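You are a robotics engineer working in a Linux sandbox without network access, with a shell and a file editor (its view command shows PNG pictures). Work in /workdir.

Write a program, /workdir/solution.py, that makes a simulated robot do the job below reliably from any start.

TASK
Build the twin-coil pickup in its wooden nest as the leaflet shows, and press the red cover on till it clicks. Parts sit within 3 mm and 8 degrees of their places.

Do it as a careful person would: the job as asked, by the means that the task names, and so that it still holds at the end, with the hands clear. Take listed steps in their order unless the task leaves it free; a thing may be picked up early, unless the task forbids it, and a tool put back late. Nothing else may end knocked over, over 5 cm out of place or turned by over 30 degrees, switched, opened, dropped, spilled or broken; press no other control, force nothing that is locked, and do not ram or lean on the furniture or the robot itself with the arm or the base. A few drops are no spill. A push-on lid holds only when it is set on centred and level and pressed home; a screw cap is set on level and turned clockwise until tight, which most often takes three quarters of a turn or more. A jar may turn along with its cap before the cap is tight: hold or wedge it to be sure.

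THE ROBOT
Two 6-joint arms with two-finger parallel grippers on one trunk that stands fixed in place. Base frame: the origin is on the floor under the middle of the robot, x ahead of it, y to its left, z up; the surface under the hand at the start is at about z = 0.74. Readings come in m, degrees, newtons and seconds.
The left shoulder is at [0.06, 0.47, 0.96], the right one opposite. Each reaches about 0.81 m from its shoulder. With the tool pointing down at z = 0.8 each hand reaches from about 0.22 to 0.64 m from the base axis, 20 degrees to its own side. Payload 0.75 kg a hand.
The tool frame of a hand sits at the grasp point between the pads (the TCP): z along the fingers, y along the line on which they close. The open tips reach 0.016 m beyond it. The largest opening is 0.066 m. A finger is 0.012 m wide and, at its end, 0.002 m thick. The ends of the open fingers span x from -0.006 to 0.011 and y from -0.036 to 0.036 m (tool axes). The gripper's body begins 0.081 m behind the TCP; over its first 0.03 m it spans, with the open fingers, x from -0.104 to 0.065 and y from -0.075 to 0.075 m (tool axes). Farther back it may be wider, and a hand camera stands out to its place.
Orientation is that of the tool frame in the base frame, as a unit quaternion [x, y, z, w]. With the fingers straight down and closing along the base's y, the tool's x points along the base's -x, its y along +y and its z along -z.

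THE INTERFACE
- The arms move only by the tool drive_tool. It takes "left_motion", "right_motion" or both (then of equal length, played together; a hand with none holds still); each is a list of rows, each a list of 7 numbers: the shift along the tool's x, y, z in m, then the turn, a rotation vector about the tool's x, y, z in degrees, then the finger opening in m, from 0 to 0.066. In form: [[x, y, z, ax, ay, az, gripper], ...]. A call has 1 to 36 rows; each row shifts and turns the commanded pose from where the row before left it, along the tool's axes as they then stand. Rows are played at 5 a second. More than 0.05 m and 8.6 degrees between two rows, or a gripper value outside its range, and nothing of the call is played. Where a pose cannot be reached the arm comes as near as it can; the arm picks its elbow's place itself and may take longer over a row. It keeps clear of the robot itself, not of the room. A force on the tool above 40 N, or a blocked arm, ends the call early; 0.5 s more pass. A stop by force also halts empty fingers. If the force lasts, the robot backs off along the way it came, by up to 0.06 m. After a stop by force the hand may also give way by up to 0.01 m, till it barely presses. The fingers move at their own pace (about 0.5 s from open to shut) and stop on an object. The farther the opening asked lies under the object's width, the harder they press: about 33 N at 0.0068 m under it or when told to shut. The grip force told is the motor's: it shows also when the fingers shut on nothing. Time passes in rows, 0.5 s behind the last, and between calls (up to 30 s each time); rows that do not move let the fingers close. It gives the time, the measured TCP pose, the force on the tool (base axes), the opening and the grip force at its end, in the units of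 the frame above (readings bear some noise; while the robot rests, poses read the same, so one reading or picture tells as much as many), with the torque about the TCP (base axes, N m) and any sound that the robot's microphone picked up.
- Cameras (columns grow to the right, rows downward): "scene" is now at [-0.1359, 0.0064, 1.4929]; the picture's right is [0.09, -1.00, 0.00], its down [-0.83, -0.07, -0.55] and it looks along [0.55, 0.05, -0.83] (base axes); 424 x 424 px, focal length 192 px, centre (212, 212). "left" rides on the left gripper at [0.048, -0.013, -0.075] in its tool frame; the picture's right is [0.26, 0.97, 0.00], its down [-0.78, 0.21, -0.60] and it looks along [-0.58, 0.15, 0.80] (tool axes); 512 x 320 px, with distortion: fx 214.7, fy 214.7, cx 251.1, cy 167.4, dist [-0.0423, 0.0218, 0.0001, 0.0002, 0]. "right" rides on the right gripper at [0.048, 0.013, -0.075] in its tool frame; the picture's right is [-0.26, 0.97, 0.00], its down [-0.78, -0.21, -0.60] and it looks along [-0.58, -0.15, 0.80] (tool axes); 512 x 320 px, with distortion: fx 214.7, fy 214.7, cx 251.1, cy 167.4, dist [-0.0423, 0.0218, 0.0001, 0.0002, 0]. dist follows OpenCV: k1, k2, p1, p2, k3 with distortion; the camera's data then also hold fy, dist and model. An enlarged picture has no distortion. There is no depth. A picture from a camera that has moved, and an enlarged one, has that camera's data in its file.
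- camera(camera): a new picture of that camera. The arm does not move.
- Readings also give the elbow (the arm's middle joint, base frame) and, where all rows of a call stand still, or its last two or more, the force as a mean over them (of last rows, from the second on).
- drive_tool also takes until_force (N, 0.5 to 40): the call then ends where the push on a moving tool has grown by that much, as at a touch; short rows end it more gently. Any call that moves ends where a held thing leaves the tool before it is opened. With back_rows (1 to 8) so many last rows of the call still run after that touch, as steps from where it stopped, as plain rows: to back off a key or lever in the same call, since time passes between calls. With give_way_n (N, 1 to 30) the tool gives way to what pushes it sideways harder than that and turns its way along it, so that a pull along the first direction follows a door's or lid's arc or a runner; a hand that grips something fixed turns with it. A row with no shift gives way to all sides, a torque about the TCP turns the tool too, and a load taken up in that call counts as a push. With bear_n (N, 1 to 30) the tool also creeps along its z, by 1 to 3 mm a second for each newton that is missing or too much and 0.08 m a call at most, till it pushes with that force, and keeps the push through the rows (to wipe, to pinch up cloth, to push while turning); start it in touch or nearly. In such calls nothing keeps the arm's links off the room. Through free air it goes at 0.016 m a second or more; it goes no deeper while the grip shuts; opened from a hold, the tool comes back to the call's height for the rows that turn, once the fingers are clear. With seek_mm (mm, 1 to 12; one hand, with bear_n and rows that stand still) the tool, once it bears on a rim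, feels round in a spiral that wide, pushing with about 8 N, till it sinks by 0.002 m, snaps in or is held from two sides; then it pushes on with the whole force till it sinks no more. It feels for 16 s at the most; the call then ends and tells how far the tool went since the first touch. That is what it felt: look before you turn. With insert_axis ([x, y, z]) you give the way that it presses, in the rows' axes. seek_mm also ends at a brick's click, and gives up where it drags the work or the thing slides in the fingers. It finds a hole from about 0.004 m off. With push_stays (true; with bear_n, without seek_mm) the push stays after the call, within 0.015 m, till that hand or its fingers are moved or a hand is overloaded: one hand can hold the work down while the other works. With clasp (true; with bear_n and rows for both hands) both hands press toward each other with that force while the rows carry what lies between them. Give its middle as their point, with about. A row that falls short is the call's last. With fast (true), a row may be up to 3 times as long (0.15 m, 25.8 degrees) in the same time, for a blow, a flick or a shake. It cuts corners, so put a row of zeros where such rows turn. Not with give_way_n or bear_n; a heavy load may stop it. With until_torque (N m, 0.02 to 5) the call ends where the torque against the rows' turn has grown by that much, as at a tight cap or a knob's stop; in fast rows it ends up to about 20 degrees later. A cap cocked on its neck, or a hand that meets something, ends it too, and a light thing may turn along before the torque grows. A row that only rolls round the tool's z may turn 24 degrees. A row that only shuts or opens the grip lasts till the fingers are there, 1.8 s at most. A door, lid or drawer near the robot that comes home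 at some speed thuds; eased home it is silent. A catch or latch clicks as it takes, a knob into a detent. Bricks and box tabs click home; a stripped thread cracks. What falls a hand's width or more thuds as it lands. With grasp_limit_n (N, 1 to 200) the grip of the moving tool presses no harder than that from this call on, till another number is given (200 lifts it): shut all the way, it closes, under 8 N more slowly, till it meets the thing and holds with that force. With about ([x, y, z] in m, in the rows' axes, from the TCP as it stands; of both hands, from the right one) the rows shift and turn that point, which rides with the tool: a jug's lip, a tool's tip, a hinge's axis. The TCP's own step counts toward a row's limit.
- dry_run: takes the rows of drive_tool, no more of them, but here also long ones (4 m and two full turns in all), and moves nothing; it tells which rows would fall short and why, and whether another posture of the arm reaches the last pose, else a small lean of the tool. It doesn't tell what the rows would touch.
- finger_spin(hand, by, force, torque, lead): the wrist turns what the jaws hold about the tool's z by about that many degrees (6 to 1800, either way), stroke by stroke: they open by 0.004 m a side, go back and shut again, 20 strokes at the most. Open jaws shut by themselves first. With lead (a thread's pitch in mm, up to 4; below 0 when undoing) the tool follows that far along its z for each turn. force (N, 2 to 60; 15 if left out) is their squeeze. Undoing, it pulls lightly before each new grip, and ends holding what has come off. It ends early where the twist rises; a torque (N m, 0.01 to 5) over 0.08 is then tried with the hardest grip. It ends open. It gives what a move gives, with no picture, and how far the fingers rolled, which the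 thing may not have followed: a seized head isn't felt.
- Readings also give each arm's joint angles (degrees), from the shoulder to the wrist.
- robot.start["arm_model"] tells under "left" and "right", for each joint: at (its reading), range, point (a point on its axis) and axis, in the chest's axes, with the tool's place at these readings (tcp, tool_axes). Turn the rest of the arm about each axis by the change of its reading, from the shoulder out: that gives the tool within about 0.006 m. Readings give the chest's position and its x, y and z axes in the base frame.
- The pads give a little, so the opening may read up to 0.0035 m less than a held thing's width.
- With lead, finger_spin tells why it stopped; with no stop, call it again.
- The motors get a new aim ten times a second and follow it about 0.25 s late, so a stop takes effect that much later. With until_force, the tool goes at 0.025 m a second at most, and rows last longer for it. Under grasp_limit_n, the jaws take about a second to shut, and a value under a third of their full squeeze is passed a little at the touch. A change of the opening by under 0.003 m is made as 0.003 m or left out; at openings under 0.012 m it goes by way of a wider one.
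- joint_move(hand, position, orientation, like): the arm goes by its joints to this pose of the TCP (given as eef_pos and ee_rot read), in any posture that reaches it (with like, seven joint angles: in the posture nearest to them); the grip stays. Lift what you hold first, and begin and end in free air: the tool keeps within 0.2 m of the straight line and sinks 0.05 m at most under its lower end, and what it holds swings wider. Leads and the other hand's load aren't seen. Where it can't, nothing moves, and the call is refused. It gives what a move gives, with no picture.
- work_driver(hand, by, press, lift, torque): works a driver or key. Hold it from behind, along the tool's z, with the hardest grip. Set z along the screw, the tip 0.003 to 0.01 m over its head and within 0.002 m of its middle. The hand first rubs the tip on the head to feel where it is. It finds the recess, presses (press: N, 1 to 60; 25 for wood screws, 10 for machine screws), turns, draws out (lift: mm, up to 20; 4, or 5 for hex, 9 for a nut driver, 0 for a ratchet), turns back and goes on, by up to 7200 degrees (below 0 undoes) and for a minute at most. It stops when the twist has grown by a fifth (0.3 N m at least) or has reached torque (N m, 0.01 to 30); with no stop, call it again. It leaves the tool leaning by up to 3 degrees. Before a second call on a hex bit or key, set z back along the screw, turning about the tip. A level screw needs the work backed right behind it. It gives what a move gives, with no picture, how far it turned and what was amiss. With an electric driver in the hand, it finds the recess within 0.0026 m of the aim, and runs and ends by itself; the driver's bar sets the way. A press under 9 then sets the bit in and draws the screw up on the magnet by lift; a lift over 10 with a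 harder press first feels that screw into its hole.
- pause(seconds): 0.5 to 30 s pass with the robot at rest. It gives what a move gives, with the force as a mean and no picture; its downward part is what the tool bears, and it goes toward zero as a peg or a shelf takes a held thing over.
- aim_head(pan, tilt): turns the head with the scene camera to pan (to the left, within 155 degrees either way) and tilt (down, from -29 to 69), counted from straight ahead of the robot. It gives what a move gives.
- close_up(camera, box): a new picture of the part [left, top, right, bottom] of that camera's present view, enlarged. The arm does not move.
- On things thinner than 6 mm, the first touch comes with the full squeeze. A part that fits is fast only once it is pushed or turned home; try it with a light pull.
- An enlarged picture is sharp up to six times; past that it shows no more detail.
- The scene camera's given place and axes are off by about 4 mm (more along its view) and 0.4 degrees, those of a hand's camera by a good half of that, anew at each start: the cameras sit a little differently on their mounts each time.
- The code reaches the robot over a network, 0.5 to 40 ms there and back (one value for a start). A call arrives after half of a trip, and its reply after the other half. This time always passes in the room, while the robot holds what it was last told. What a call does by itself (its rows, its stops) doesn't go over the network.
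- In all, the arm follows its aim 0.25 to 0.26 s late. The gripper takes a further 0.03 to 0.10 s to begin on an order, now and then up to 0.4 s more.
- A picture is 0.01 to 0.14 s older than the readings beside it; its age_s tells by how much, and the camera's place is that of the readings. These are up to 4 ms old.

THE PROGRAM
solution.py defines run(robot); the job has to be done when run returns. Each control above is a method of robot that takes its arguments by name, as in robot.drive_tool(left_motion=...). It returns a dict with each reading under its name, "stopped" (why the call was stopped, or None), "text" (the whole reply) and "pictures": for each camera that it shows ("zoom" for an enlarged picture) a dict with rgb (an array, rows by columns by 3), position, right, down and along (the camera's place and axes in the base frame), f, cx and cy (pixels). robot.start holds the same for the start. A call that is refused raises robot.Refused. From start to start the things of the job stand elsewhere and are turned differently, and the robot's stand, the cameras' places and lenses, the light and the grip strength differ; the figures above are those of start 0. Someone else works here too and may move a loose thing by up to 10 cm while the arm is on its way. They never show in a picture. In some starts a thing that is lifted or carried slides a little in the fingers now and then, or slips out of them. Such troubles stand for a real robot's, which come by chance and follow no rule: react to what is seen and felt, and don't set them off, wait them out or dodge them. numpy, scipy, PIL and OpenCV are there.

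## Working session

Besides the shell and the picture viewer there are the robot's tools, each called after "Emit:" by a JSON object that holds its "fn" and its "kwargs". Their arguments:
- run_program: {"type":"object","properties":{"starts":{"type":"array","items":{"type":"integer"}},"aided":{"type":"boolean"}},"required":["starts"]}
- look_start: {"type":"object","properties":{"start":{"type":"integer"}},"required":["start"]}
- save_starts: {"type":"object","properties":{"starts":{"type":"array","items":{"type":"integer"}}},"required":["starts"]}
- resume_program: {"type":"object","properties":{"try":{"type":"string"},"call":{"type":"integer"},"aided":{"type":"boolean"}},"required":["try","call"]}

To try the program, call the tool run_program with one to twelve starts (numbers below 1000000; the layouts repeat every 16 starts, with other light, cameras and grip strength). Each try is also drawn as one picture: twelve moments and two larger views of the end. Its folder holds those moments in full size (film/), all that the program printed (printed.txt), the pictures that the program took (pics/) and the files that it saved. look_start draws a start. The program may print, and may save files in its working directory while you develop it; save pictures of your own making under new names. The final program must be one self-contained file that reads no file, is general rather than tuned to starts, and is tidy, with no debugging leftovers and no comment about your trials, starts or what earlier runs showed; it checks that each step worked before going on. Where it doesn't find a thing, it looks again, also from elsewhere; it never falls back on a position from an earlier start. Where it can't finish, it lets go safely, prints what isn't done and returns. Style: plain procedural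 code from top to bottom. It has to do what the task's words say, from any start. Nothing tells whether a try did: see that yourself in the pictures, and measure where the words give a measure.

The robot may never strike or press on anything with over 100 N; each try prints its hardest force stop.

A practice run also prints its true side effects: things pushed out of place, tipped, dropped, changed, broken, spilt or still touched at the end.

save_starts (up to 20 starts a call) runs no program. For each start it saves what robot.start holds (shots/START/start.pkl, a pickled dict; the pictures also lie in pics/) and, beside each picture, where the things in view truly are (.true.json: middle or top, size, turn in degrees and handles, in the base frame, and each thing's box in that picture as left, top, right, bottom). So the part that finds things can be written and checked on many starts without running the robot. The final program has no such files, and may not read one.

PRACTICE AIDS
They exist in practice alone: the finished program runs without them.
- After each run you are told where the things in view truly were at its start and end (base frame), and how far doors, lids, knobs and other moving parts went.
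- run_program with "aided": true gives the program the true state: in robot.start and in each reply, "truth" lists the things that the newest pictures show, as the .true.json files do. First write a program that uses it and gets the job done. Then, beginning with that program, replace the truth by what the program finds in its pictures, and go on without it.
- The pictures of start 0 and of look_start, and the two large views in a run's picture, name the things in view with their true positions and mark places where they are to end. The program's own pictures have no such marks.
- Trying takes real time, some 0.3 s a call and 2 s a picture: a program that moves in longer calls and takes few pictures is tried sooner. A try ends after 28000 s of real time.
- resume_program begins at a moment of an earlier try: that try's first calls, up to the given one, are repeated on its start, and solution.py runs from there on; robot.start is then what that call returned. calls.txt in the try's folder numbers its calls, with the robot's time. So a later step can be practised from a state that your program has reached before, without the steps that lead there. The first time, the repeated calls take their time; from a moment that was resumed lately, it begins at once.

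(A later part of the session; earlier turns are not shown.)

Emit:
{"fn": "run_program", "kwargs": {"starts": [0], "aided": true}}

```text
start 0: the program ran to its end; ended at 3 s after 9 calls; force stops 0; side effects: none; picture: runs/003_start0/film.png
truly, at the start (base frame, m): green pickup base middle [0.358, -0.019, 0.762], turned -92.0 degrees; grey bar magnet middle [0.298, -0.211, 0.744], turned -68.0 degrees; wound coil middle [0.549, -0.199, 0.747], turned -120.0 degrees; grey bar magnet middle [0.478, -0.179, 0.744], turned 65.0 degrees; wound coil middle [0.39, -0.213, 0.747], turned -168.0 degrees; steel pole piece middle [0.509, 0.055, 0.75], turned -70.0 degrees; steel pole piece middle [0.614, 0.176, 0.75], turned 100.0 degrees; steel pole piece middle [0.63, -0.169, 0.75], turned -125.0 degrees; steel pole piece middle [0.418, 0.168, 0.75], turned 98.0 degrees; steel pole piece middle [0.43, 0.027, 0.75], turned -172.0 degrees; steel pole piece middle [0.33, 0.075, 0.75], turned -76.0 degrees; steel pole piece middle [0.366, 0.162, 0.75], turned -156.0 degrees; steel pole piece middle [0.302, 0.164, 0.75], turned -58.0 degrees; red pickup cover middle [0.619, -0.021, 0.754], turned 89.0 degrees; silver knurled nut middle [0.375, 0.255, 0.744], turned -90.0 degrees; silver knurled nut middle [0.435, 0.255, 0.744], turned -90.0 degrees
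truly, at the end (base frame, m): green pickup base middle [0.358, -0.019, 0.762], turned -92.0 degrees; grey bar magnet middle [0.298, -0.211, 0.744], turned -68.0 degrees; wound coil middle [0.549, -0.199, 0.747], turned -120.0 degrees; grey bar magnet middle [0.478, -0.179, 0.744], turned 65.0 degrees; wound coil middle [0.39, -0.213, 0.747], turned -168.0 degrees; steel pole piece middle [0.509, 0.055, 0.75], turned -70.0 degrees; steel pole piece middle [0.614, 0.176, 0.75], turned 100.0 degrees; steel pole piece middle [0.63, -0.169, 0.75], turned -125.0 degrees; steel pole piece middle [0.418, 0.168, 0.75], turned 98.0 degrees; steel pole piece middle [0.43, 0.027, 0.75], turned -172.0 degrees; steel pole piece middle [0.33, 0.075, 0.75], turned -76.0 degrees; steel pole piece middle [0.366, 0.162, 0.75], turned -156.0 degrees; steel pole piece middle [0.302, 0.164, 0.75], turned -58.0 degrees; red pickup cover middle [0.619, -0.021, 0.754], turned 89.0 degrees; tapered control panel middle [0.37, 0.4, 0.751], turned -90.0 degrees; silver knurled nut middle [0.375, 0.255, 0.744], turned -90.0 degrees
time: 2.1
left_eef_pos: [0.3332, 0.3254, 1.0279]
left_ee_rot: [0.001, 1.0, 0.004, -0.008]
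left_force: [6.5, -3.8, 1.4]
left_wrist_torque: [-0.11, -0.19, 0.01]
left_width: 0.066
left_grip_force: 0.0
left_joint angles: [27.9, -8.4, 0.0, 105.6, 0.1, 83.8, 27.7]
left_elbow: [0.0729, 0.463, 1.265]
right_eef_pos: [0.3441, -0.2884, 1.0243]
right_ee_rot: [-0.001, 1.0, -0.004, -0.007]
right_force: [5.7, 4.8, 1.2]
right_wrist_torque: [0.07, -0.17, 0.04]
right_width: 0.066
right_grip_force: 0.1
right_joint angles: [32.5, -3.2, 0.0, 100.6, 0.1, 83.5, 32.4]
right_elbow: [0.096, -0.4471, 1.2629]
left joints allow a turn about the tool's z of: [200.0, -140.0]
right joints allow a turn about the tool's z of: [140.0, -200.0]
chest position: [0.0001, -0.0, 0.9599]
chest axes: [[1.0, 0.0, 0.0], [0.0, 1.0, 0.0], [0.0, 0.0, 1.0]]
head pan, tilt: [5.1, 56.3]
time: 3.3
left_eef_pos: [0.333, 0.3263, 1.0279]
left_ee_rot: [0.0, 1.0, 0.004, -0.009]
left_force: [6.2, -3.8, 1.1]
left_wrist_torque: [-0.04, -0.14, -0.01]
left_width: 0.066
left_grip_force: 0.0
left_joint angles: [27.7, -8.5, 0.0, 105.7, 0.1, 83.9, 27.6]
left_elbow: [0.0729, 0.463, 1.265]
right_eef_pos: [0.344, -0.2897, 1.0241]
right_ee_rot: [0.0, 1.0, -0.004, -0.008]
right_force: [6.6, 4.4, 1.3]
right_wrist_torque: [0.03, -0.19, 0.01]
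right_width: 0.066
right_grip_force: 0.1
right_joint angles: [32.3, -3.3, 0.0, 100.7, 0.1, 83.6, 32.2]
right_elbow: [0.096, -0.4471, 1.2629]
chest position: [0.0001, -0.0, 0.9599]
chest axes: [[1.0, 0.0, 0.0], [0.0, 1.0, 0.0], [0.0, 0.0, 1.0]]
head pan, tilt: [-0.1, 45.1]
3.53 times; it has an f, cx and cy of its own (424, 424, 3)
6.06 times; it has an f, cx and cy of its own (424, 424, 3)
6.06 times; it has an f, cx and cy of its own (424, 424, 3)
3.53 times; it has an f, cx and cy of its own (424, 424, 3)
6.06 times; it has an f, cx and cy of its own (424, 424, 3)
6.06 times; it has an f, cx and cy of its own (424, 424, 3)
```

```bash
cd /workdir; ls runs/003_start0 runs/003_start0/*/; cat runs/003_start0/calls.txt; cat > mont.py <<'E'
import sys,cv2,numpy as np
# usage: mont.py out scale cols files...
out,sc,cols=sys.argv[1],float(sys.argv[2]),int(sys.argv[3])
ims=[cv2.imread(f) for f in sys.argv[4:]]
ims=[cv2.resize(i,None,fx=sc,fy=sc,interpolation=cv2.INTER_CUBIC if sc>1 else cv2.INTER_AREA) for i in ims]
h=max(i.shape[0] for i in ims);w=max(i.shape[1] for i in ims)
rows=(len(ims)+cols-1)//cols
M=np.zeros((rows*h,cols*w,3),np.uint8)
for k,i in enumerate(ims):
    M[k//cols*h:k//cols*h+i.shape[0],k%cols*w:k%cols*w+i.shape[1]]=i
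    cv2.putText(M,sys.argv[4+k].split('/')[-1][:-4],(k%cols*w+3,k//cols*h+12),0,0.4,(0,255,255),1)
cv2.imwrite(out,M)
E
ls runs/003_start0/pics/*zoom*.png
```

```text
runs/003_start0:
calls.txt
film
film.png
pics
printed.txt
solution.py

runs/003_start0/film/:
00_0s.png
01_0s.png
02_0s.png
03_3s.png
04_3s.png
05_3s.png
06_3s.png
07_3s.png
08_3s.png
09_3s.png
10_3s.png
11_3s.png

runs/003_start0/pics/:
000_left.json
000_left.png
000_right.json
000_right.png
000_scene.json
000_scene.png
003_scene.json
003_scene.png
004_zoom.json
004_zoom.png
005_zoom.json
005_zoom.png
006_zoom.json
006_zoom.png
007_zoom.json
007_zoom.png
008_zoom.json
008_zoom.png
009_zoom.json
009_zoom.png
1 2.1 s drive_tool
2 3.3 s aim_head
3 3.3 s camera
4 3.3 s close_up
5 3.3 s close_up
6 3.4 s close_up
7 3.4 s close_up
8 3.4 s close_up
9 3.4 s close_up
runs/003_start0/pics/004_zoom.png
runs/003_start0/pics/005_zoom.png
runs/003_start0/pics/006_zoom.png
runs/003_start0/pics/007_zoom.png
runs/003_start0/pics/008_zoom.png
runs/003_start0/pics/009_zoom.png
```

View /workdir/runs/003_start0/film.png

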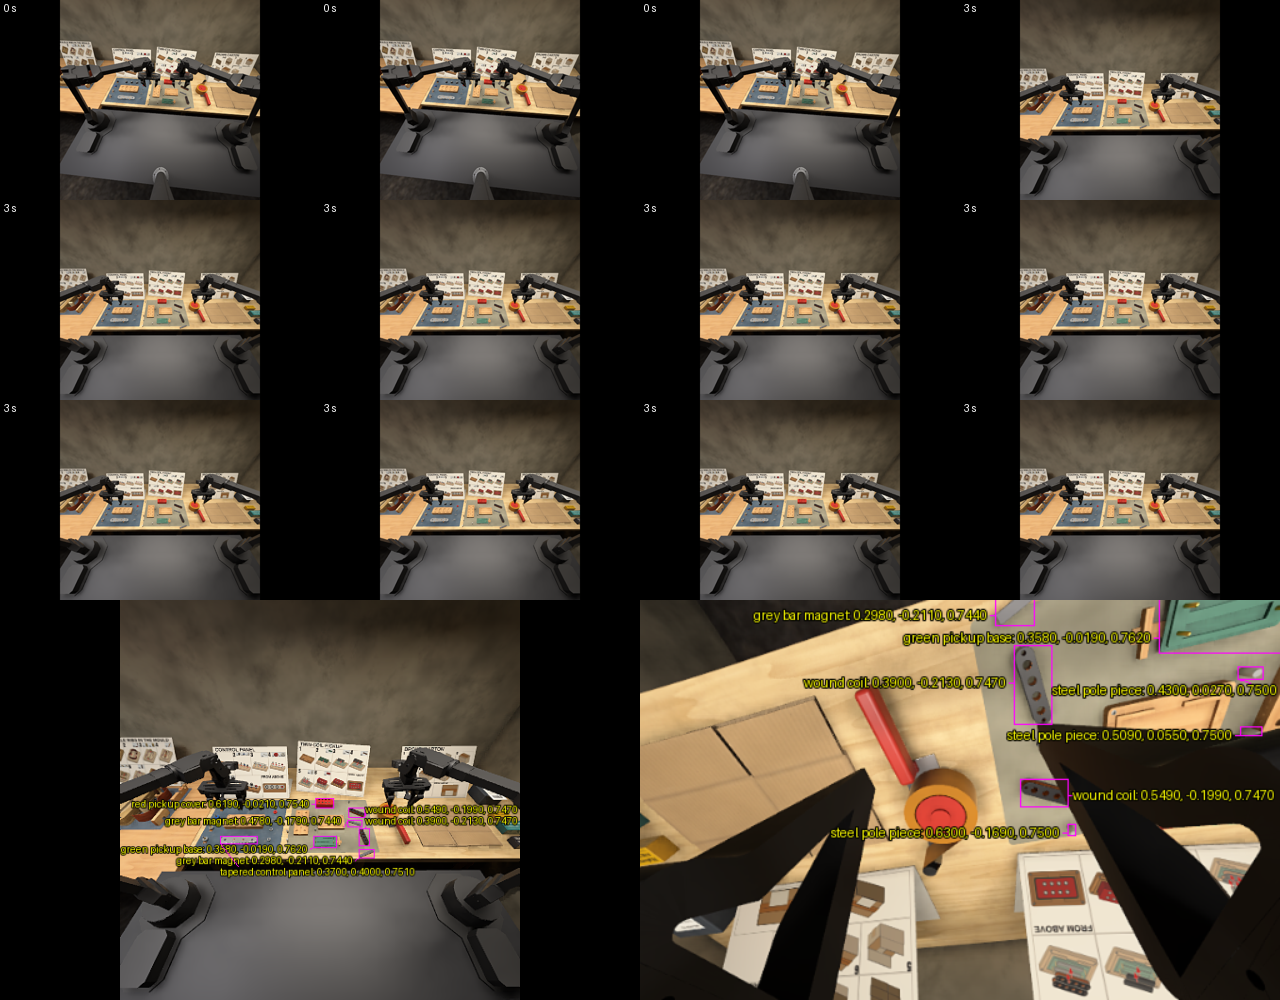

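```bash
cd /workdir; P=runs/003_start0/pics; python3 mont.py /tmp/m1.png 2 2 $P/004_zoom.png $P/007_zoom.png $P/008_zoom.png $P/009_zoom.png
```

```text
(no output)
```

View /tmp/m1.png

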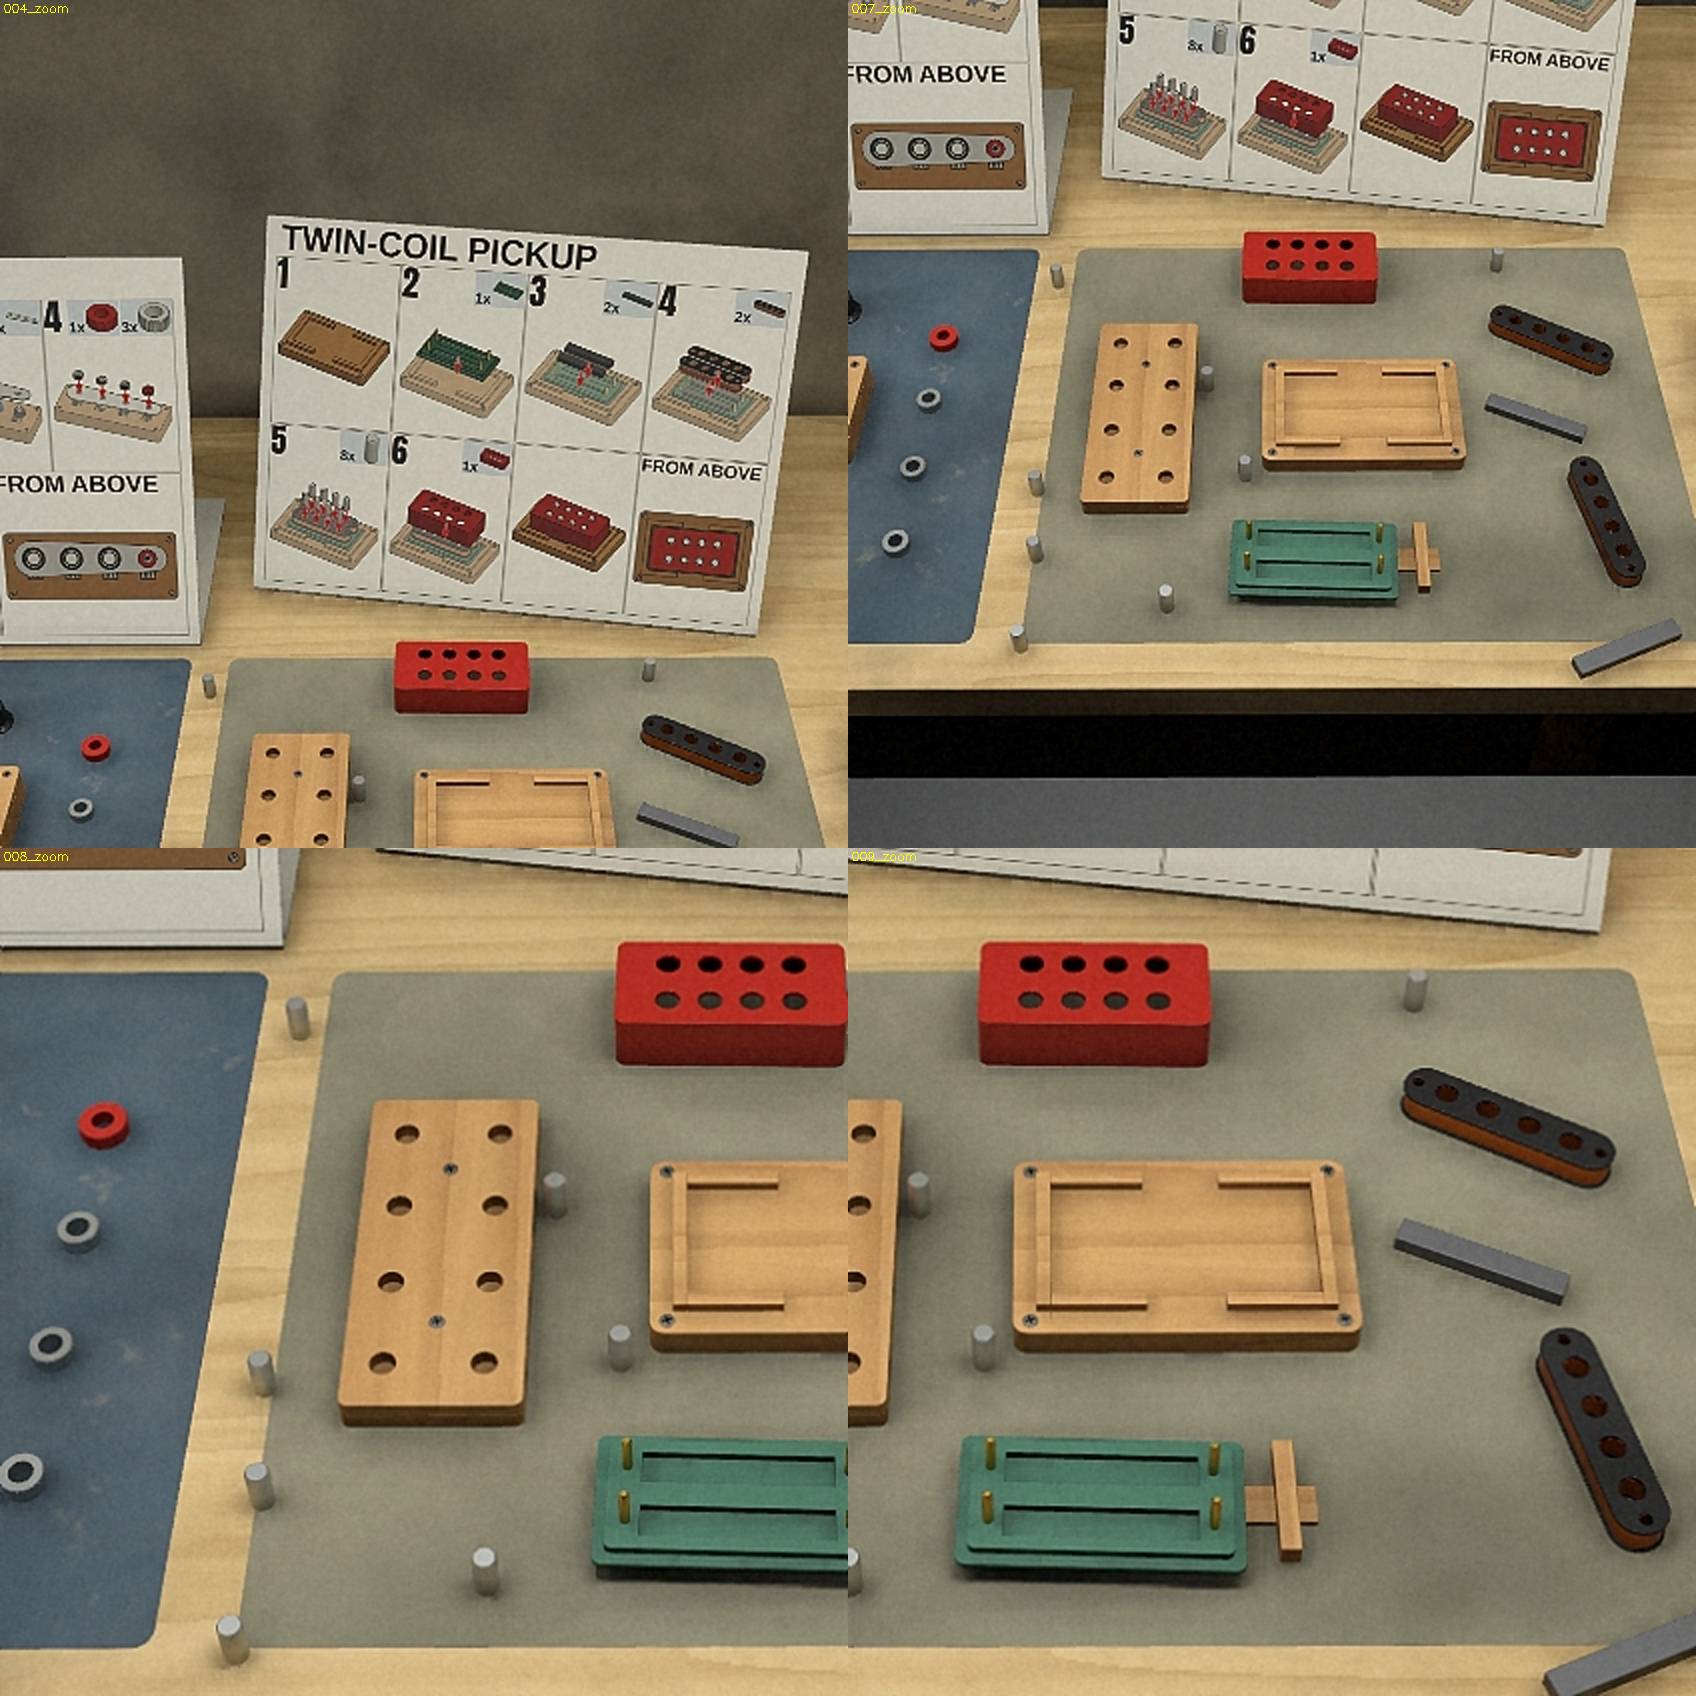

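```bash
cd /workdir; cat > solution.py <<'E'
import numpy as np, json
def run(robot):
    rows=[[0,0.035,-0.005,0,0,0,0.066]]*10
    r=robot.drive_tool(left_motion=rows,right_motion=[[0,-0.035,-0.005,0,0,0,0.066]]*10)
    r=robot.aim_head(pan=2,tilt=51)
    r=robot.camera(camera='scene')
    p=r['pictures']['scene']
    T=[]
    def px(P):
        d=np.array(P)-p['position']
        return p['cx']+p['f']*d@p['right']/(d@p['along']),p['cy']+p['f']*d@p['down']/(d@p['along'])
    for P,h in [((0.46,0.03,0.74),76),((0.44,0.17,0.74),40),((0.44,-0.14,0.74),40)]:
        u,v=px(P)
        r=robot.close_up(camera='scene',box=[int(u-h),int(v-h),int(u+h),int(v+h)])
        T.append(r.get('truth'))
    json.dump(T,open('truth.json','w'))
E
```

```text
(no output)
```

```bash
cd /workdir; python3 -c "
import json
for s in [14,15]:
  seen={}
  for c in ['scene','left','right']:
    d=json.load(open(f'shots/{s}/pics/000_{c}.true.json'))
    for t in d['things']:
      seen[(t['name'],tuple(t['centre']))]=t
  print('--',s)
  for k in sorted(seen):
    t=seen[k]
    print('  ',t['name'],t['centre'],t.get('yaw'),t.get('tilt'),{a:b for a,b in t.items() if a not in ('name','centre','size','yaw','tilt','box','foot_top_z')} or '')
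"
```

```text
-- 14
   brown carton left wall [0.465, -0.565, 0.748] None None {'moves': 'turns', 'axis': [-1.0, 0.0, 0.0], 'pivot': [0.465, -0.645, 0.749], 'now': 2.0, 'shut_open': [90.0, 0.0]}
   green pickup base [0.371, -0.004, 0.76] -108.0 8 
   grey bar magnet [0.317, -0.018, 0.744] -95.0 0 
   grey bar magnet [0.365, -0.198, 0.744] -112.0 0 
   red pickup cover [0.59, -0.002, 0.754] -85.0 0 
   red tape gun [0.489, -0.378, 0.769] 5.0 0 {'handles': [[0.397, -0.403, 0.769]]}
   silver knurled nut [0.375, 0.255, 0.744] -90.0 0 
   silver knurled nut [0.435, 0.255, 0.744] -90.0 0 
   silver knurled nut [0.495, 0.255, 0.744] -90.0 0 
   steel pole piece [0.387, 0.085, 0.75] 124.0 0 
   steel pole piece [0.407, -0.145, 0.75] -23.0 0 
   steel pole piece [0.441, 0.203, 0.75] 104.0 0 
   steel pole piece [0.499, 0.208, 0.75] -89.0 0 
   steel pole piece [0.581, 0.177, 0.75] -17.0 0 
   wound coil [0.45, -0.235, 0.747] -89.0 0 
   wound coil [0.595, -0.2, 0.747] -123.0 0 
-- 15
   green pickup base [0.284, 0.156, 0.758] -129.0 13 
   grey bar magnet [0.292, -0.105, 0.744] -170.0 0 
   grey bar magnet [0.433, -0.103, 0.744] 20.0 0 
   red pickup cover [0.523, 0.114, 0.754] -81.0 0 
   red tape gun [0.439, -0.228, 0.769] 5.0 0 {'handles': [[0.347, -0.253, 0.769]]}
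   silver knurled nut [0.325, 0.405, 0.744] -90.0 0 
   steel pole piece [0.459, 0.327, 0.75] 22.0 0 
   steel pole piece [0.516, 0.198, 0.75] -131.0 0 
   steel pole piece [0.546, 0.361, 0.75] -3.0 0 
   steel pole piece [0.567, 0.259, 0.75] 82.0 0 
   steel pole piece [0.573, 0.194, 0.75] 50.0 0 
   steel pole piece [0.574, 0.017, 0.75] -3.0 0 
   steel pole piece [0.583, 0.303, 0.75] -65.0 0 
   steel pole piece [0.591, 0.107, 0.75] -65.0 0 
   wound coil [0.365, 0.009, 0.747] -13.0 0 
   wound coil [0.551, -0.088, 0.747] -124.0 0 
```

Emit:
{"fn": "run_program", "kwargs": {"starts": [1,2,3,4,5,6,7,8], "aided": true}}

```text
start 1: the program ran to its end; ended at 4 s after 6 calls; force stops 0; side effects: none; picture: runs/004_start1/film.png
truly, at the start (base frame, m): green pickup base middle [0.312, 0.178, 0.752], turned 143.0 degrees; grey bar magnet middle [0.363, -0.001, 0.744], turned 68.0 degrees; wound coil middle [0.417, -0.194, 0.747], turned -90.0 degrees; grey bar magnet middle [0.354, -0.211, 0.744], turned -97.0 degrees; wound coil middle [0.532, -0.228, 0.747], turned 162.0 degrees; steel pole piece middle [0.562, 0.192, 0.75], turned -31.0 degrees; steel pole piece middle [0.354, -0.117, 0.75], turned -140.0 degrees; steel pole piece middle [0.616, 0.059, 0.75], turned 62.0 degrees; steel pole piece middle [0.373, -0.205, 0.745], turned 80.0 degrees; steel pole piece middle [0.586, 0.025, 0.75], turned 106.0 degrees; red pickup cover middle [0.568, -0.104, 0.754], turned 92.0 degrees; silver knurled nut middle [0.325, 0.255, 0.744], turned -90.0 degrees; silver knurled nut middle [0.385, 0.255, 0.744], turned -90.0 degrees; silver knurled nut middle [0.445, 0.255, 0.744], turned -90.0 degrees; red jack nut middle [0.505, 0.255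, 0.744], turned -90.0 degrees; tapered control panel middle [0.32, 0.4, 0.751], turned -90.0 degrees
truly, at the end (base frame, m): green pickup base middle [0.312, 0.178, 0.752], turned 143.0 degrees; grey bar magnet middle [0.363, -0.001, 0.744], turned 68.0 degrees; wound coil middle [0.417, -0.194, 0.747], turned -90.0 degrees; grey bar magnet middle [0.354, -0.211, 0.744], turned -97.0 degrees; wound coil middle [0.532, -0.228, 0.747], turned 162.0 degrees; steel pole piece middle [0.562, 0.192, 0.75], turned -31.0 degrees; steel pole piece middle [0.497, -0.008, 0.745], turned 80.0 degrees; steel pole piece middle [0.354, -0.117, 0.75], turned -140.0 degrees; steel pole piece middle [0.616, 0.059, 0.75], turned 62.0 degrees; steel pole piece middle [0.373, -0.205, 0.745], turned 80.0 degrees; steel pole piece middle [0.586, 0.025, 0.75], turned 106.0 degrees; steel pole piece middle [0.258, 0.06, 0.75], turned 33.0 degrees; steel pole piece middle [0.272, 0.009, 0.75], turned -55.0 degrees; red pickup cover middle [0.568, -0.104, 0.754], turned 92.0 degrees; tapered control panel middle [0.32, 0.4, 0.751], turned -90.0 degrees; black skirted knob middle [0.535, 0.462, 0.749], turned -90.0 degrees

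start 2: the program ran to its end; ended at 4 s after 6 calls; force stops 0; side effects: none; picture: runs/004_start2/film.png
truly, at the start (base frame, m): green pickup base middle [0.341, 0.024, 0.757], turned -94.0 degrees; grey bar magnet middle [0.629, -0.087, 0.744], turned 55.0 degrees; wound coil middle [0.388, -0.155, 0.747], turned 150.0 degrees; grey bar magnet middle [0.638, -0.214, 0.744], turned 67.0 degrees; wound coil middle [0.549, -0.181, 0.747], turned 152.0 degrees; steel pole piece middle [0.536, 0.179, 0.75], turned -156.0 degrees; steel pole piece middle [0.624, 0.125, 0.75], turned 26.0 degrees; steel pole piece middle [0.633, -0.038, 0.75], turned 166.0 degrees; steel pole piece middle [0.433, 0.171, 0.75], turned -38.0 degrees; steel pole piece middle [0.576, 0.209, 0.75], turned 84.0 degrees; steel pole piece middle [0.412, 0.054, 0.75], turned 154.0 degrees; steel pole piece middle [0.394, -0.003, 0.75], turned 174.0 degrees; red pickup cover middle [0.615, 0.043, 0.754], turned -68.0 degrees; silver knurled nut middle [0.375, 0.255, 0.744], turned -90.0 degrees; silver knurled nut middle [0.435, 0.255, 0.744], turned -90.0 degrees; silver knurled nut middle [0.495, 0.255, 0.744], turned -90.0 degrees
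truly, at the end (base frame, m): green pickup base middle [0.341, 0.024, 0.757], turned -94.0 degrees; grey bar magnet middle [0.629, -0.087, 0.744], turned 55.0 degrees; wound coil middle [0.388, -0.155, 0.747], turned 150.0 degrees; grey bar magnet middle [0.638, -0.214, 0.744], turned 67.0 degrees; wound coil middle [0.549, -0.181, 0.747], turned 152.0 degrees; steel pole piece middle [0.536, 0.179, 0.75], turned -156.0 degrees; steel pole piece middle [0.624, 0.125, 0.75], turned 26.0 degrees; steel pole piece middle [0.633, -0.038, 0.75], turned 166.0 degrees; steel pole piece middle [0.433, 0.171, 0.75], turned -38.0 degrees; steel pole piece middle [0.576, 0.209, 0.75], turned 84.0 degrees; steel pole piece middle [0.412, 0.054, 0.75], turned 154.0 degrees; steel pole piece middle [0.394, -0.003, 0.75], turned 174.0 degrees; red pickup cover middle [0.615, 0.043, 0.754], turned -68.0 degrees; tapered control panel middle [0.37, 0.4, 0.751], turned -90.0 degrees; black skirted knob middle [0.585, 0.462, 0.749], turned -90.0 degrees; brown carton left bottom flap middle [0.378, -0.565, 0.748], turned to 0.0 degrees (shut 90.0, open 0.0)
truly, parts that move: brown carton left bottom flap turns from 90 (shut) to 0 (open) degrees: 0 at the start, 0 to 0 on the way, 0 at the end

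start 3: the program ran to its end; ended at 4 s after 6 calls; force stops 0; side effects: none; picture: runs/004_start3/film.png
truly, at the start (base frame, m): green pickup base middle [0.34, 0.219, 0.752], turned 48.0 degrees; grey bar magnet middle [0.413, 0.125, 0.744], turned -129.0 degrees; wound coil middle [0.35, -0.103, 0.747], turned -132.0 degrees; grey bar magnet middle [0.48, -0.082, 0.744], turned 159.0 degrees; wound coil middle [0.596, -0.107, 0.747], turned 64.0 degrees; steel pole piece middle [0.327, 0.02, 0.75], turned 55.0 degrees; steel pole piece middle [0.397, 0.0, 0.75], turned -157.0 degrees; steel pole piece middle [0.334, 0.123, 0.75], turned -49.0 degrees; steel pole piece middle [0.46, 0.296, 0.75], turned -36.0 degrees; steel pole piece middle [0.308, -0.019, 0.75], turned 18.0 degrees; steel pole piece middle [0.406, 0.037, 0.75], turned 112.0 degrees; steel pole piece middle [0.6, 0.289, 0.75], turned -60.0 degrees; steel pole piece middle [0.424, -0.147, 0.75], turned -45.0 degrees; red pickup cover middle [0.615, 0.078, 0.754], turned 122.0 degrees; silver knurled nut middle [0.375, 0.355, 0.744], turned -90.0 degrees; silver knurled nut middle [0.435, 0.355, 0.744], turned -90.0 degrees
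truly, at the end (base frame, m): green pickup base middle [0.34, 0.219, 0.752], turned 48.0 degrees; grey bar magnet middle [0.413, 0.125, 0.744], turned -129.0 degrees; wound coil middle [0.35, -0.103, 0.747], turned -132.0 degrees; grey bar magnet middle [0.48, -0.082, 0.744], turned 159.0 degrees; wound coil middle [0.596, -0.107, 0.747], turned 64.0 degrees; steel pole piece middle [0.327, 0.02, 0.75], turned 55.0 degrees; steel pole piece middle [0.397, 0.0, 0.75], turned -157.0 degrees; steel pole piece middle [0.334, 0.123, 0.75], turned -49.0 degrees; steel pole piece middle [0.46, 0.296, 0.75], turned -36.0 degrees; steel pole piece middle [0.308, -0.019, 0.75], turned 18.0 degrees; steel pole piece middle [0.406, 0.037, 0.75], turned 112.0 degrees; steel pole piece middle [0.6, 0.289, 0.75], turned -60.0 degrees; steel pole piece middle [0.424, -0.147, 0.75], turned -45.0 degrees; red pickup cover middle [0.615, 0.078, 0.754], turned 122.0 degrees; tapered control panel middle [0.37, 0.5, 0.751], turned -90.0 degrees; brown carton left bottom flap middle [0.378, -0.465, 0.748], turned to 0.0 degrees (shut 90.0, open 0.0)
truly, parts that move: brown carton left bottom flap turns from 90 (shut) to 0 (open) degrees: 0 at the start, 0 to 0 on the way, 0 at the end

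start 4: the program ran to its end; ended at 4 s after 6 calls; force stops 0; side effects: none; picture: runs/004_start4/film.png
truly, at the start (base frame, m): green pickup base middle [0.323, -0.119, 0.759], turned 45.0 degrees; grey bar magnet middle [0.595, -0.233, 0.744], turned 47.0 degrees; wound coil middle [0.37, -0.245, 0.747], turned -5.0 degrees; grey bar magnet middle [0.278, -0.22, 0.744], turned -120.0 degrees; wound coil middle [0.516, -0.22, 0.747], turned -91.0 degrees; steel pole piece middle [0.555, -0.118, 0.75], turned -84.0 degrees; steel pole piece middle [0.6, 0.1, 0.75], turned -149.0 degrees; steel pole piece middle [0.358, 0.144, 0.75], turned -160.0 degrees; steel pole piece middle [0.588, -0.151, 0.75], turned -1.0 degrees; steel pole piece middle [0.343, 0.1, 0.75], turned 112.0 degrees; steel pole piece middle [0.558, 0.159, 0.75], turned 118.0 degrees; steel pole piece middle [0.52, -0.124, 0.75], turned -28.0 degrees; red pickup cover middle [0.574, -0.011, 0.754], turned -112.0 degrees; silver knurled nut middle [0.325, 0.255, 0.744], turned -90.0 degrees; silver knurled nut middle [0.385, 0.255, 0.744], turned -90.0 degrees; silver knurled nut middle [0.445, 0.255, 0.744], turned -90.0 degrees
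truly, at the end (base frame, m): green pickup base middle [0.323, -0.119, 0.759], turned 45.0 degrees; grey bar magnet middle [0.595, -0.233, 0.744], turned 47.0 degrees; wound coil middle [0.37, -0.245, 0.747], turned -5.0 degrees; grey bar magnet middle [0.278, -0.22, 0.744], turned -120.0 degrees; wound coil middle [0.516, -0.22, 0.747], turned -91.0 degrees; steel pole piece middle [0.555, -0.118, 0.75], turned -84.0 degrees; steel pole piece middle [0.6, 0.1, 0.75], turned -149.0 degrees; steel pole piece middle [0.358, 0.144, 0.75], turned -160.0 degrees; steel pole piece middle [0.588, -0.151, 0.75], turned -1.0 degrees; steel pole piece middle [0.343, 0.1, 0.75], turned 112.0 degrees; steel pole piece middle [0.558, 0.159, 0.75], turned 118.0 degrees; steel pole piece middle [0.52, -0.124, 0.75], turned -28.0 degrees; red pickup cover middle [0.574, -0.011, 0.754], turned -112.0 degrees; tapered control panel middle [0.32, 0.4, 0.751], turned -90.0 degrees; brown carton left bottom flap middle [0.328, -0.565, 0.748], turned to 0.0 degrees (shut 90.0, open 0.0); brown carton left wall middle [0.415, -0.565, 0.748], turned to 2.0 degrees (shut 90.0, open 0.0)
truly, parts that move: brown carton left bottom flap turns from 90 (shut) to 0 (open) degrees: 0 at the start, 0 to 0 on the way, 0 at the end; brown carton left wall turns from 90 (shut) to 0 (open) degrees: 2 at the start, 2 to 2 on the way, 2 at the end

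start 5: the program ran to its end; ended at 4 s after 6 calls; force stops 0; side effects: none; picture: runs/004_start5/film.png
truly, at the start (base frame, m): green pickup base middle [0.317, -0.173, 0.752], turned -47.0 degrees; grey bar magnet middle [0.287, 0.138, 0.744], turned 104.0 degrees; wound coil middle [0.455, -0.159, 0.747], turned -142.0 degrees; grey bar magnet middle [0.356, -0.118, 0.744], turned -153.0 degrees; wound coil middle [0.568, -0.12, 0.747], turned 111.0 degrees; steel pole piece middle [0.502, 0.193, 0.75], turned -155.0 degrees; steel pole piece middle [0.386, 0.242, 0.75], turned -23.0 degrees; steel pole piece middle [0.3, 0.263, 0.75], turned 171.0 degrees; steel pole piece middle [0.614, 0.17, 0.75], turned -103.0 degrees; steel pole piece middle [0.328, 0.123, 0.75], turned 130.0 degrees; red pickup cover middle [0.545, 0.032, 0.754], turned 81.0 degrees; silver knurled nut middle [0.325, 0.305, 0.744], turned -90.0 degrees; red tape gun middle [0.439, -0.328, 0.769], turned 5.0 degrees; silver knurled nut middle [0.385, 0.305, 0.744], turned -90.0 degrees; silver knurled nut middle [0.445, 0.305, 0.744], turned -90.0 degrees; red jack nut middle [0.505, 0.305, 0.744], turned -90.0 degrees
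truly, at the end (base frame, m): green pickup base middle [0.317, -0.173, 0.752], turned -47.0 degrees; grey bar magnet middle [0.287, 0.138, 0.744], turned 104.0 degrees; wound coil middle [0.455, -0.159, 0.747], turned -142.0 degrees; grey bar magnet middle [0.356, -0.118, 0.744], turned -153.0 degrees; wound coil middle [0.568, -0.12, 0.747], turned 111.0 degrees; steel pole piece middle [0.502, 0.193, 0.75], turned -155.0 degrees; steel pole piece middle [0.386, 0.242, 0.75], turned -23.0 degrees; steel pole piece middle [0.273, -0.003, 0.75], turned -72.0 degrees; steel pole piece middle [0.3, 0.263, 0.75], turned 171.0 degrees; steel pole piece middle [0.614, 0.17, 0.75], turned -103.0 degrees; steel pole piece middle [0.328, 0.123, 0.75], turned 130.0 degrees; red pickup cover middle [0.545, 0.032, 0.754], turned 81.0 degrees; brown carton left bottom flap middle [0.328, -0.515, 0.748], turned to 0.0 degrees (shut 90.0, open 0.0); brown carton left wall middle [0.415, -0.515, 0.748], turned to 2.0 degrees (shut 90.0, open 0.0); brown carton front bottom flap middle [0.324, -0.545, 0.742], turned to 0.0 degrees (shut 90.0, open 0.0); tapered control panel middle [0.32, 0.45, 0.751], turned -90.0 degrees
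truly, parts that move: brown carton left bottom flap turns from 90 (shut) to 0 (open) degrees: 0 at the start, 0 to 0 on the way, 0 at the end; brown carton left wall turns from 90 (shut) to 0 (open) degrees: 2 at the start, 2 to 2 on the way, 2 at the end; brown carton front bottom flap turns from 90 (shut) to 0 (open) degrees: 0 at the start, 0 to 0 on the way, 0 at the end

start 6: the program ran to its end; ended at 4 s after 6 calls; force stops 0; side effects: none; picture: runs/004_start6/film.png
truly, at the start (base frame, m): green pickup base middle [0.408, -0.189, 0.757], turned 52.0 degrees; grey bar magnet middle [0.68, -0.247, 0.744], turned 146.0 degrees; wound coil middle [0.47, -0.295, 0.747], turned 179.0 degrees; grey bar magnet middle [0.496, -0.027, 0.744], turned 8.0 degrees; wound coil middle [0.596, -0.242, 0.747], turned -81.0 degrees; steel pole piece middle [0.405, 0.031, 0.75], turned -51.0 degrees; steel pole piece middle [0.36, -0.042, 0.75], turned -67.0 degrees; steel pole piece middle [0.419, -0.037, 0.75], turned 90.0 degrees; steel pole piece middle [0.414, -0.008, 0.75], turned -113.0 degrees; steel pole piece middle [0.37, 0.083, 0.75], turned -18.0 degrees; steel pole piece middle [0.385, 0.115, 0.75], turned -18.0 degrees; steel pole piece middle [0.513, -0.02, 0.758], turned 16.0 degrees; steel pole piece middle [0.65, 0.101, 0.75], turned 79.0 degrees; red pickup cover middle [0.675, -0.099, 0.754], turned -88.0 degrees; silver knurled nut middle [0.425, 0.205, 0.744], turned -90.0 degrees; silver knurled nut middle [0.485, 0.205, 0.744], turned -90.0 degrees
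truly, at the end (base frame, m): green pickup base middle [0.408, -0.189, 0.757], turned 52.0 degrees; grey bar magnet middle [0.68, -0.247, 0.744], turned 146.0 degrees; wound coil middle [0.47, -0.295, 0.747], turned 179.0 degrees; grey bar magnet middle [0.496, -0.027, 0.744], turned 8.0 degrees; wound coil middle [0.596, -0.242, 0.747], turned -81.0 degrees; steel pole piece middle [0.405, 0.031, 0.75], turned -51.0 degrees; steel pole piece middle [0.36, -0.042, 0.75], turned -67.0 degrees; steel pole piece middle [0.419, -0.037, 0.75], turned 90.0 degrees; steel pole piece middle [0.414, -0.008, 0.75], turned -113.0 degrees; steel pole piece middle [0.37, 0.083, 0.75], turned -18.0 degrees; steel pole piece middle [0.385, 0.115, 0.75], turned -18.0 degrees; steel pole piece middle [0.513, -0.02, 0.758], turned 16.0 degrees; steel pole piece middle [0.65, 0.101, 0.75], turned 79.0 degrees; red pickup cover middle [0.675, -0.099, 0.754], turned -88.0 degrees; brown carton left bottom flap middle [0.428, -0.615, 0.748], turned to 0.0 degrees (shut 90.0, open 0.0); brown carton front bottom flap middle [0.424, -0.645, 0.742], turned to 0.0 degrees (shut 90.0, open 0.0)
truly, parts that move: brown carton left bottom flap turns from 90 (shut) to 0 (open) degrees: 0 at the start, 0 to 0 on the way, 0 at the end; brown carton front bottom flap turns from 90 (shut) to 0 (open) degrees: 0 at the start, 0 to 0 on the way, 0 at the end

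start 7: the program ran to its end; ended at 4 s after 6 calls; force stops 0; side effects: none; picture: runs/004_start7/film.png
truly, at the start (base frame, m): green pickup base middle [0.391, 0.226, 0.758], turned -129.0 degrees; grey bar magnet middle [0.459, 0.035, 0.744], turned -159.0 degrees; wound coil middle [0.539, -0.192, 0.747], turned -21.0 degrees; grey bar magnet middle [0.424, -0.215, 0.744], turned -27.0 degrees; wound coil middle [0.348, 0.023, 0.747], turned 13.0 degrees; steel pole piece middle [0.36, -0.151, 0.75], turned -34.0 degrees; steel pole piece middle [0.378, 0.125, 0.745], turned -87.0 degrees; steel pole piece middle [0.318, 0.095, 0.75], turned 171.0 degrees; steel pole piece middle [0.59, 0.045, 0.75], turned 123.0 degrees; steel pole piece middle [0.634, 0.103, 0.75], turned -2.0 degrees; steel pole piece middle [0.417, -0.165, 0.75], turned 139.0 degrees; steel pole piece middle [0.537, -0.08, 0.75], turned -101.0 degrees; red pickup cover middle [0.598, -0.061, 0.754], turned 99.0 degrees; silver knurled nut middle [0.375, 0.255, 0.744], turned -90.0 degrees; red tape gun middle [0.489, -0.378, 0.769], turned 5.0 degrees; silver knurled nut middle [0.495, 0.255, 0.744], turned -90.0 degrees
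truly, at the end (base frame, m): green pickup base middle [0.391, 0.226, 0.758], turned -129.0 degrees; grey bar magnet middle [0.459, 0.035, 0.744], turned -159.0 degrees; wound coil middle [0.539, -0.192, 0.747], turned -21.0 degrees; grey bar magnet middle [0.424, -0.215, 0.744], turned -27.0 degrees; wound coil middle [0.348, 0.023, 0.747], turned 13.0 degrees; steel pole piece middle [0.36, -0.151, 0.75], turned -34.0 degrees; steel pole piece middle [0.378, 0.125, 0.745], turned -87.0 degrees; steel pole piece middle [0.318, 0.095, 0.75], turned 171.0 degrees; steel pole piece middle [0.59, 0.045, 0.75], turned 123.0 degrees; steel pole piece middle [0.634, 0.103, 0.75], turned -2.0 degrees; steel pole piece middle [0.417, -0.165, 0.75], turned 139.0 degrees; steel pole piece middle [0.307, -0.095, 0.75], turned -102.0 degrees; steel pole piece middle [0.537, -0.08, 0.75], turned -101.0 degrees; red pickup cover middle [0.598, -0.061, 0.754], turned 99.0 degrees; brown carton left bottom flap middle [0.378, -0.565, 0.748], turned to 0.0 degrees (shut 90.0, open 0.0); brown carton left wall middle [0.465, -0.565, 0.748], turned to 2.0 degrees (shut 90.0, open 0.0)
truly, parts that move: brown carton left bottom flap turns from 90 (shut) to 0 (open) degrees: 0 at the start, 0 to 0 on the way, 0 at the end; brown carton left wall turns from 90 (shut) to 0 (open) degrees: 2 at the start, 2 to 2 on the way, 2 at the end; brown carton front bottom flap turns from 90 (shut) to 0 (open) degrees: 0 at the start, 0 to 0 on the way, 0 at the end

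start 8: the program ran to its end; ended at 4 s after 6 calls; force stops 0; side effects: none; picture: runs/004_start8/film.png
truly, at the start (base frame, m): green pickup base middle [0.328, -0.153, 0.752], turned -53.0 degrees; grey bar magnet middle [0.257, 0.064, 0.744], turned 104.0 degrees; wound coil middle [0.533, -0.144, 0.747], turned -77.0 degrees; grey bar magnet middle [0.357, -0.013, 0.744], turned -115.0 degrees; wound coil middle [0.588, 0.115, 0.747], turned 88.0 degrees; steel pole piece middle [0.333, 0.056, 0.75], turned 129.0 degrees; steel pole piece middle [0.475, 0.252, 0.75], turned -17.0 degrees; steel pole piece middle [0.335, 0.085, 0.75], turned 33.0 degrees; steel pole piece middle [0.506, 0.253, 0.75], turned 77.0 degrees; steel pole piece middle [0.324, 0.167, 0.75], turned 152.0 degrees; steel pole piece middle [0.354, 0.24, 0.75], turned 99.0 degrees; steel pole piece middle [0.486, -0.05, 0.75], turned 146.0 degrees; red pickup cover middle [0.538, -0.017, 0.754], turned -92.0 degrees; silver knurled nut middle [0.325, 0.305, 0.744], turned -90.0 degrees; silver knurled nut middle [0.385, 0.305, 0.744], turned -90.0 degrees; silver knurled nut middle [0.445, 0.305, 0.744], turned -90.0 degrees
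truly, at the end (base frame, m): green pickup base middle [0.328, -0.153, 0.752], turned -53.0 degrees; grey bar magnet middle [0.257, 0.064, 0.744], turned 104.0 degrees; wound coil middle [0.533, -0.144, 0.747], turned -77.0 degrees; grey bar magnet middle [0.357, -0.013, 0.744], turned -115.0 degrees; wound coil middle [0.588, 0.115, 0.747], turned 88.0 degrees; steel pole piece middle [0.333, 0.056, 0.75], turned 129.0 degrees; steel pole piece middle [0.475, 0.252, 0.75], turned -17.0 degrees; steel pole piece middle [0.335, 0.085, 0.75], turned 33.0 degrees; steel pole piece middle [0.506, 0.253, 0.75], turned 77.0 degrees; steel pole piece middle [0.324, 0.167, 0.75], turned 152.0 degrees; steel pole piece middle [0.354, 0.24, 0.75], turned 99.0 degrees; steel pole piece middle [0.486, -0.05, 0.75], turned 146.0 degrees; red pickup cover middle [0.538, -0.017, 0.754], turned -92.0 degrees; brown carton left bottom flap middle [0.328, -0.515, 0.748], turned to 0.0 degrees (shut 90.0, open 0.0); brown carton left wall middle [0.415, -0.515, 0.748], turned to 2.0 degrees (shut 90.0, open 0.0); brown carton front bottom flap middle [0.324, -0.545, 0.742], turned to 0.0 degrees (shut 90.0, open 0.0)
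truly, parts that move: brown carton left bottom flap turns from 90 (shut) to 0 (open) degrees: 0 at the start, 0 to 0 on the way, 0 at the end; brown carton left wall turns from 90 (shut) to 0 (open) degrees: 2 at the start, 2 to 2 on the way, 2 at the end; brown carton front bottom flap turns from 90 (shut) to 0 (open) degrees: 0 at the start, 0 to 0 on the way, 0 at the end
```

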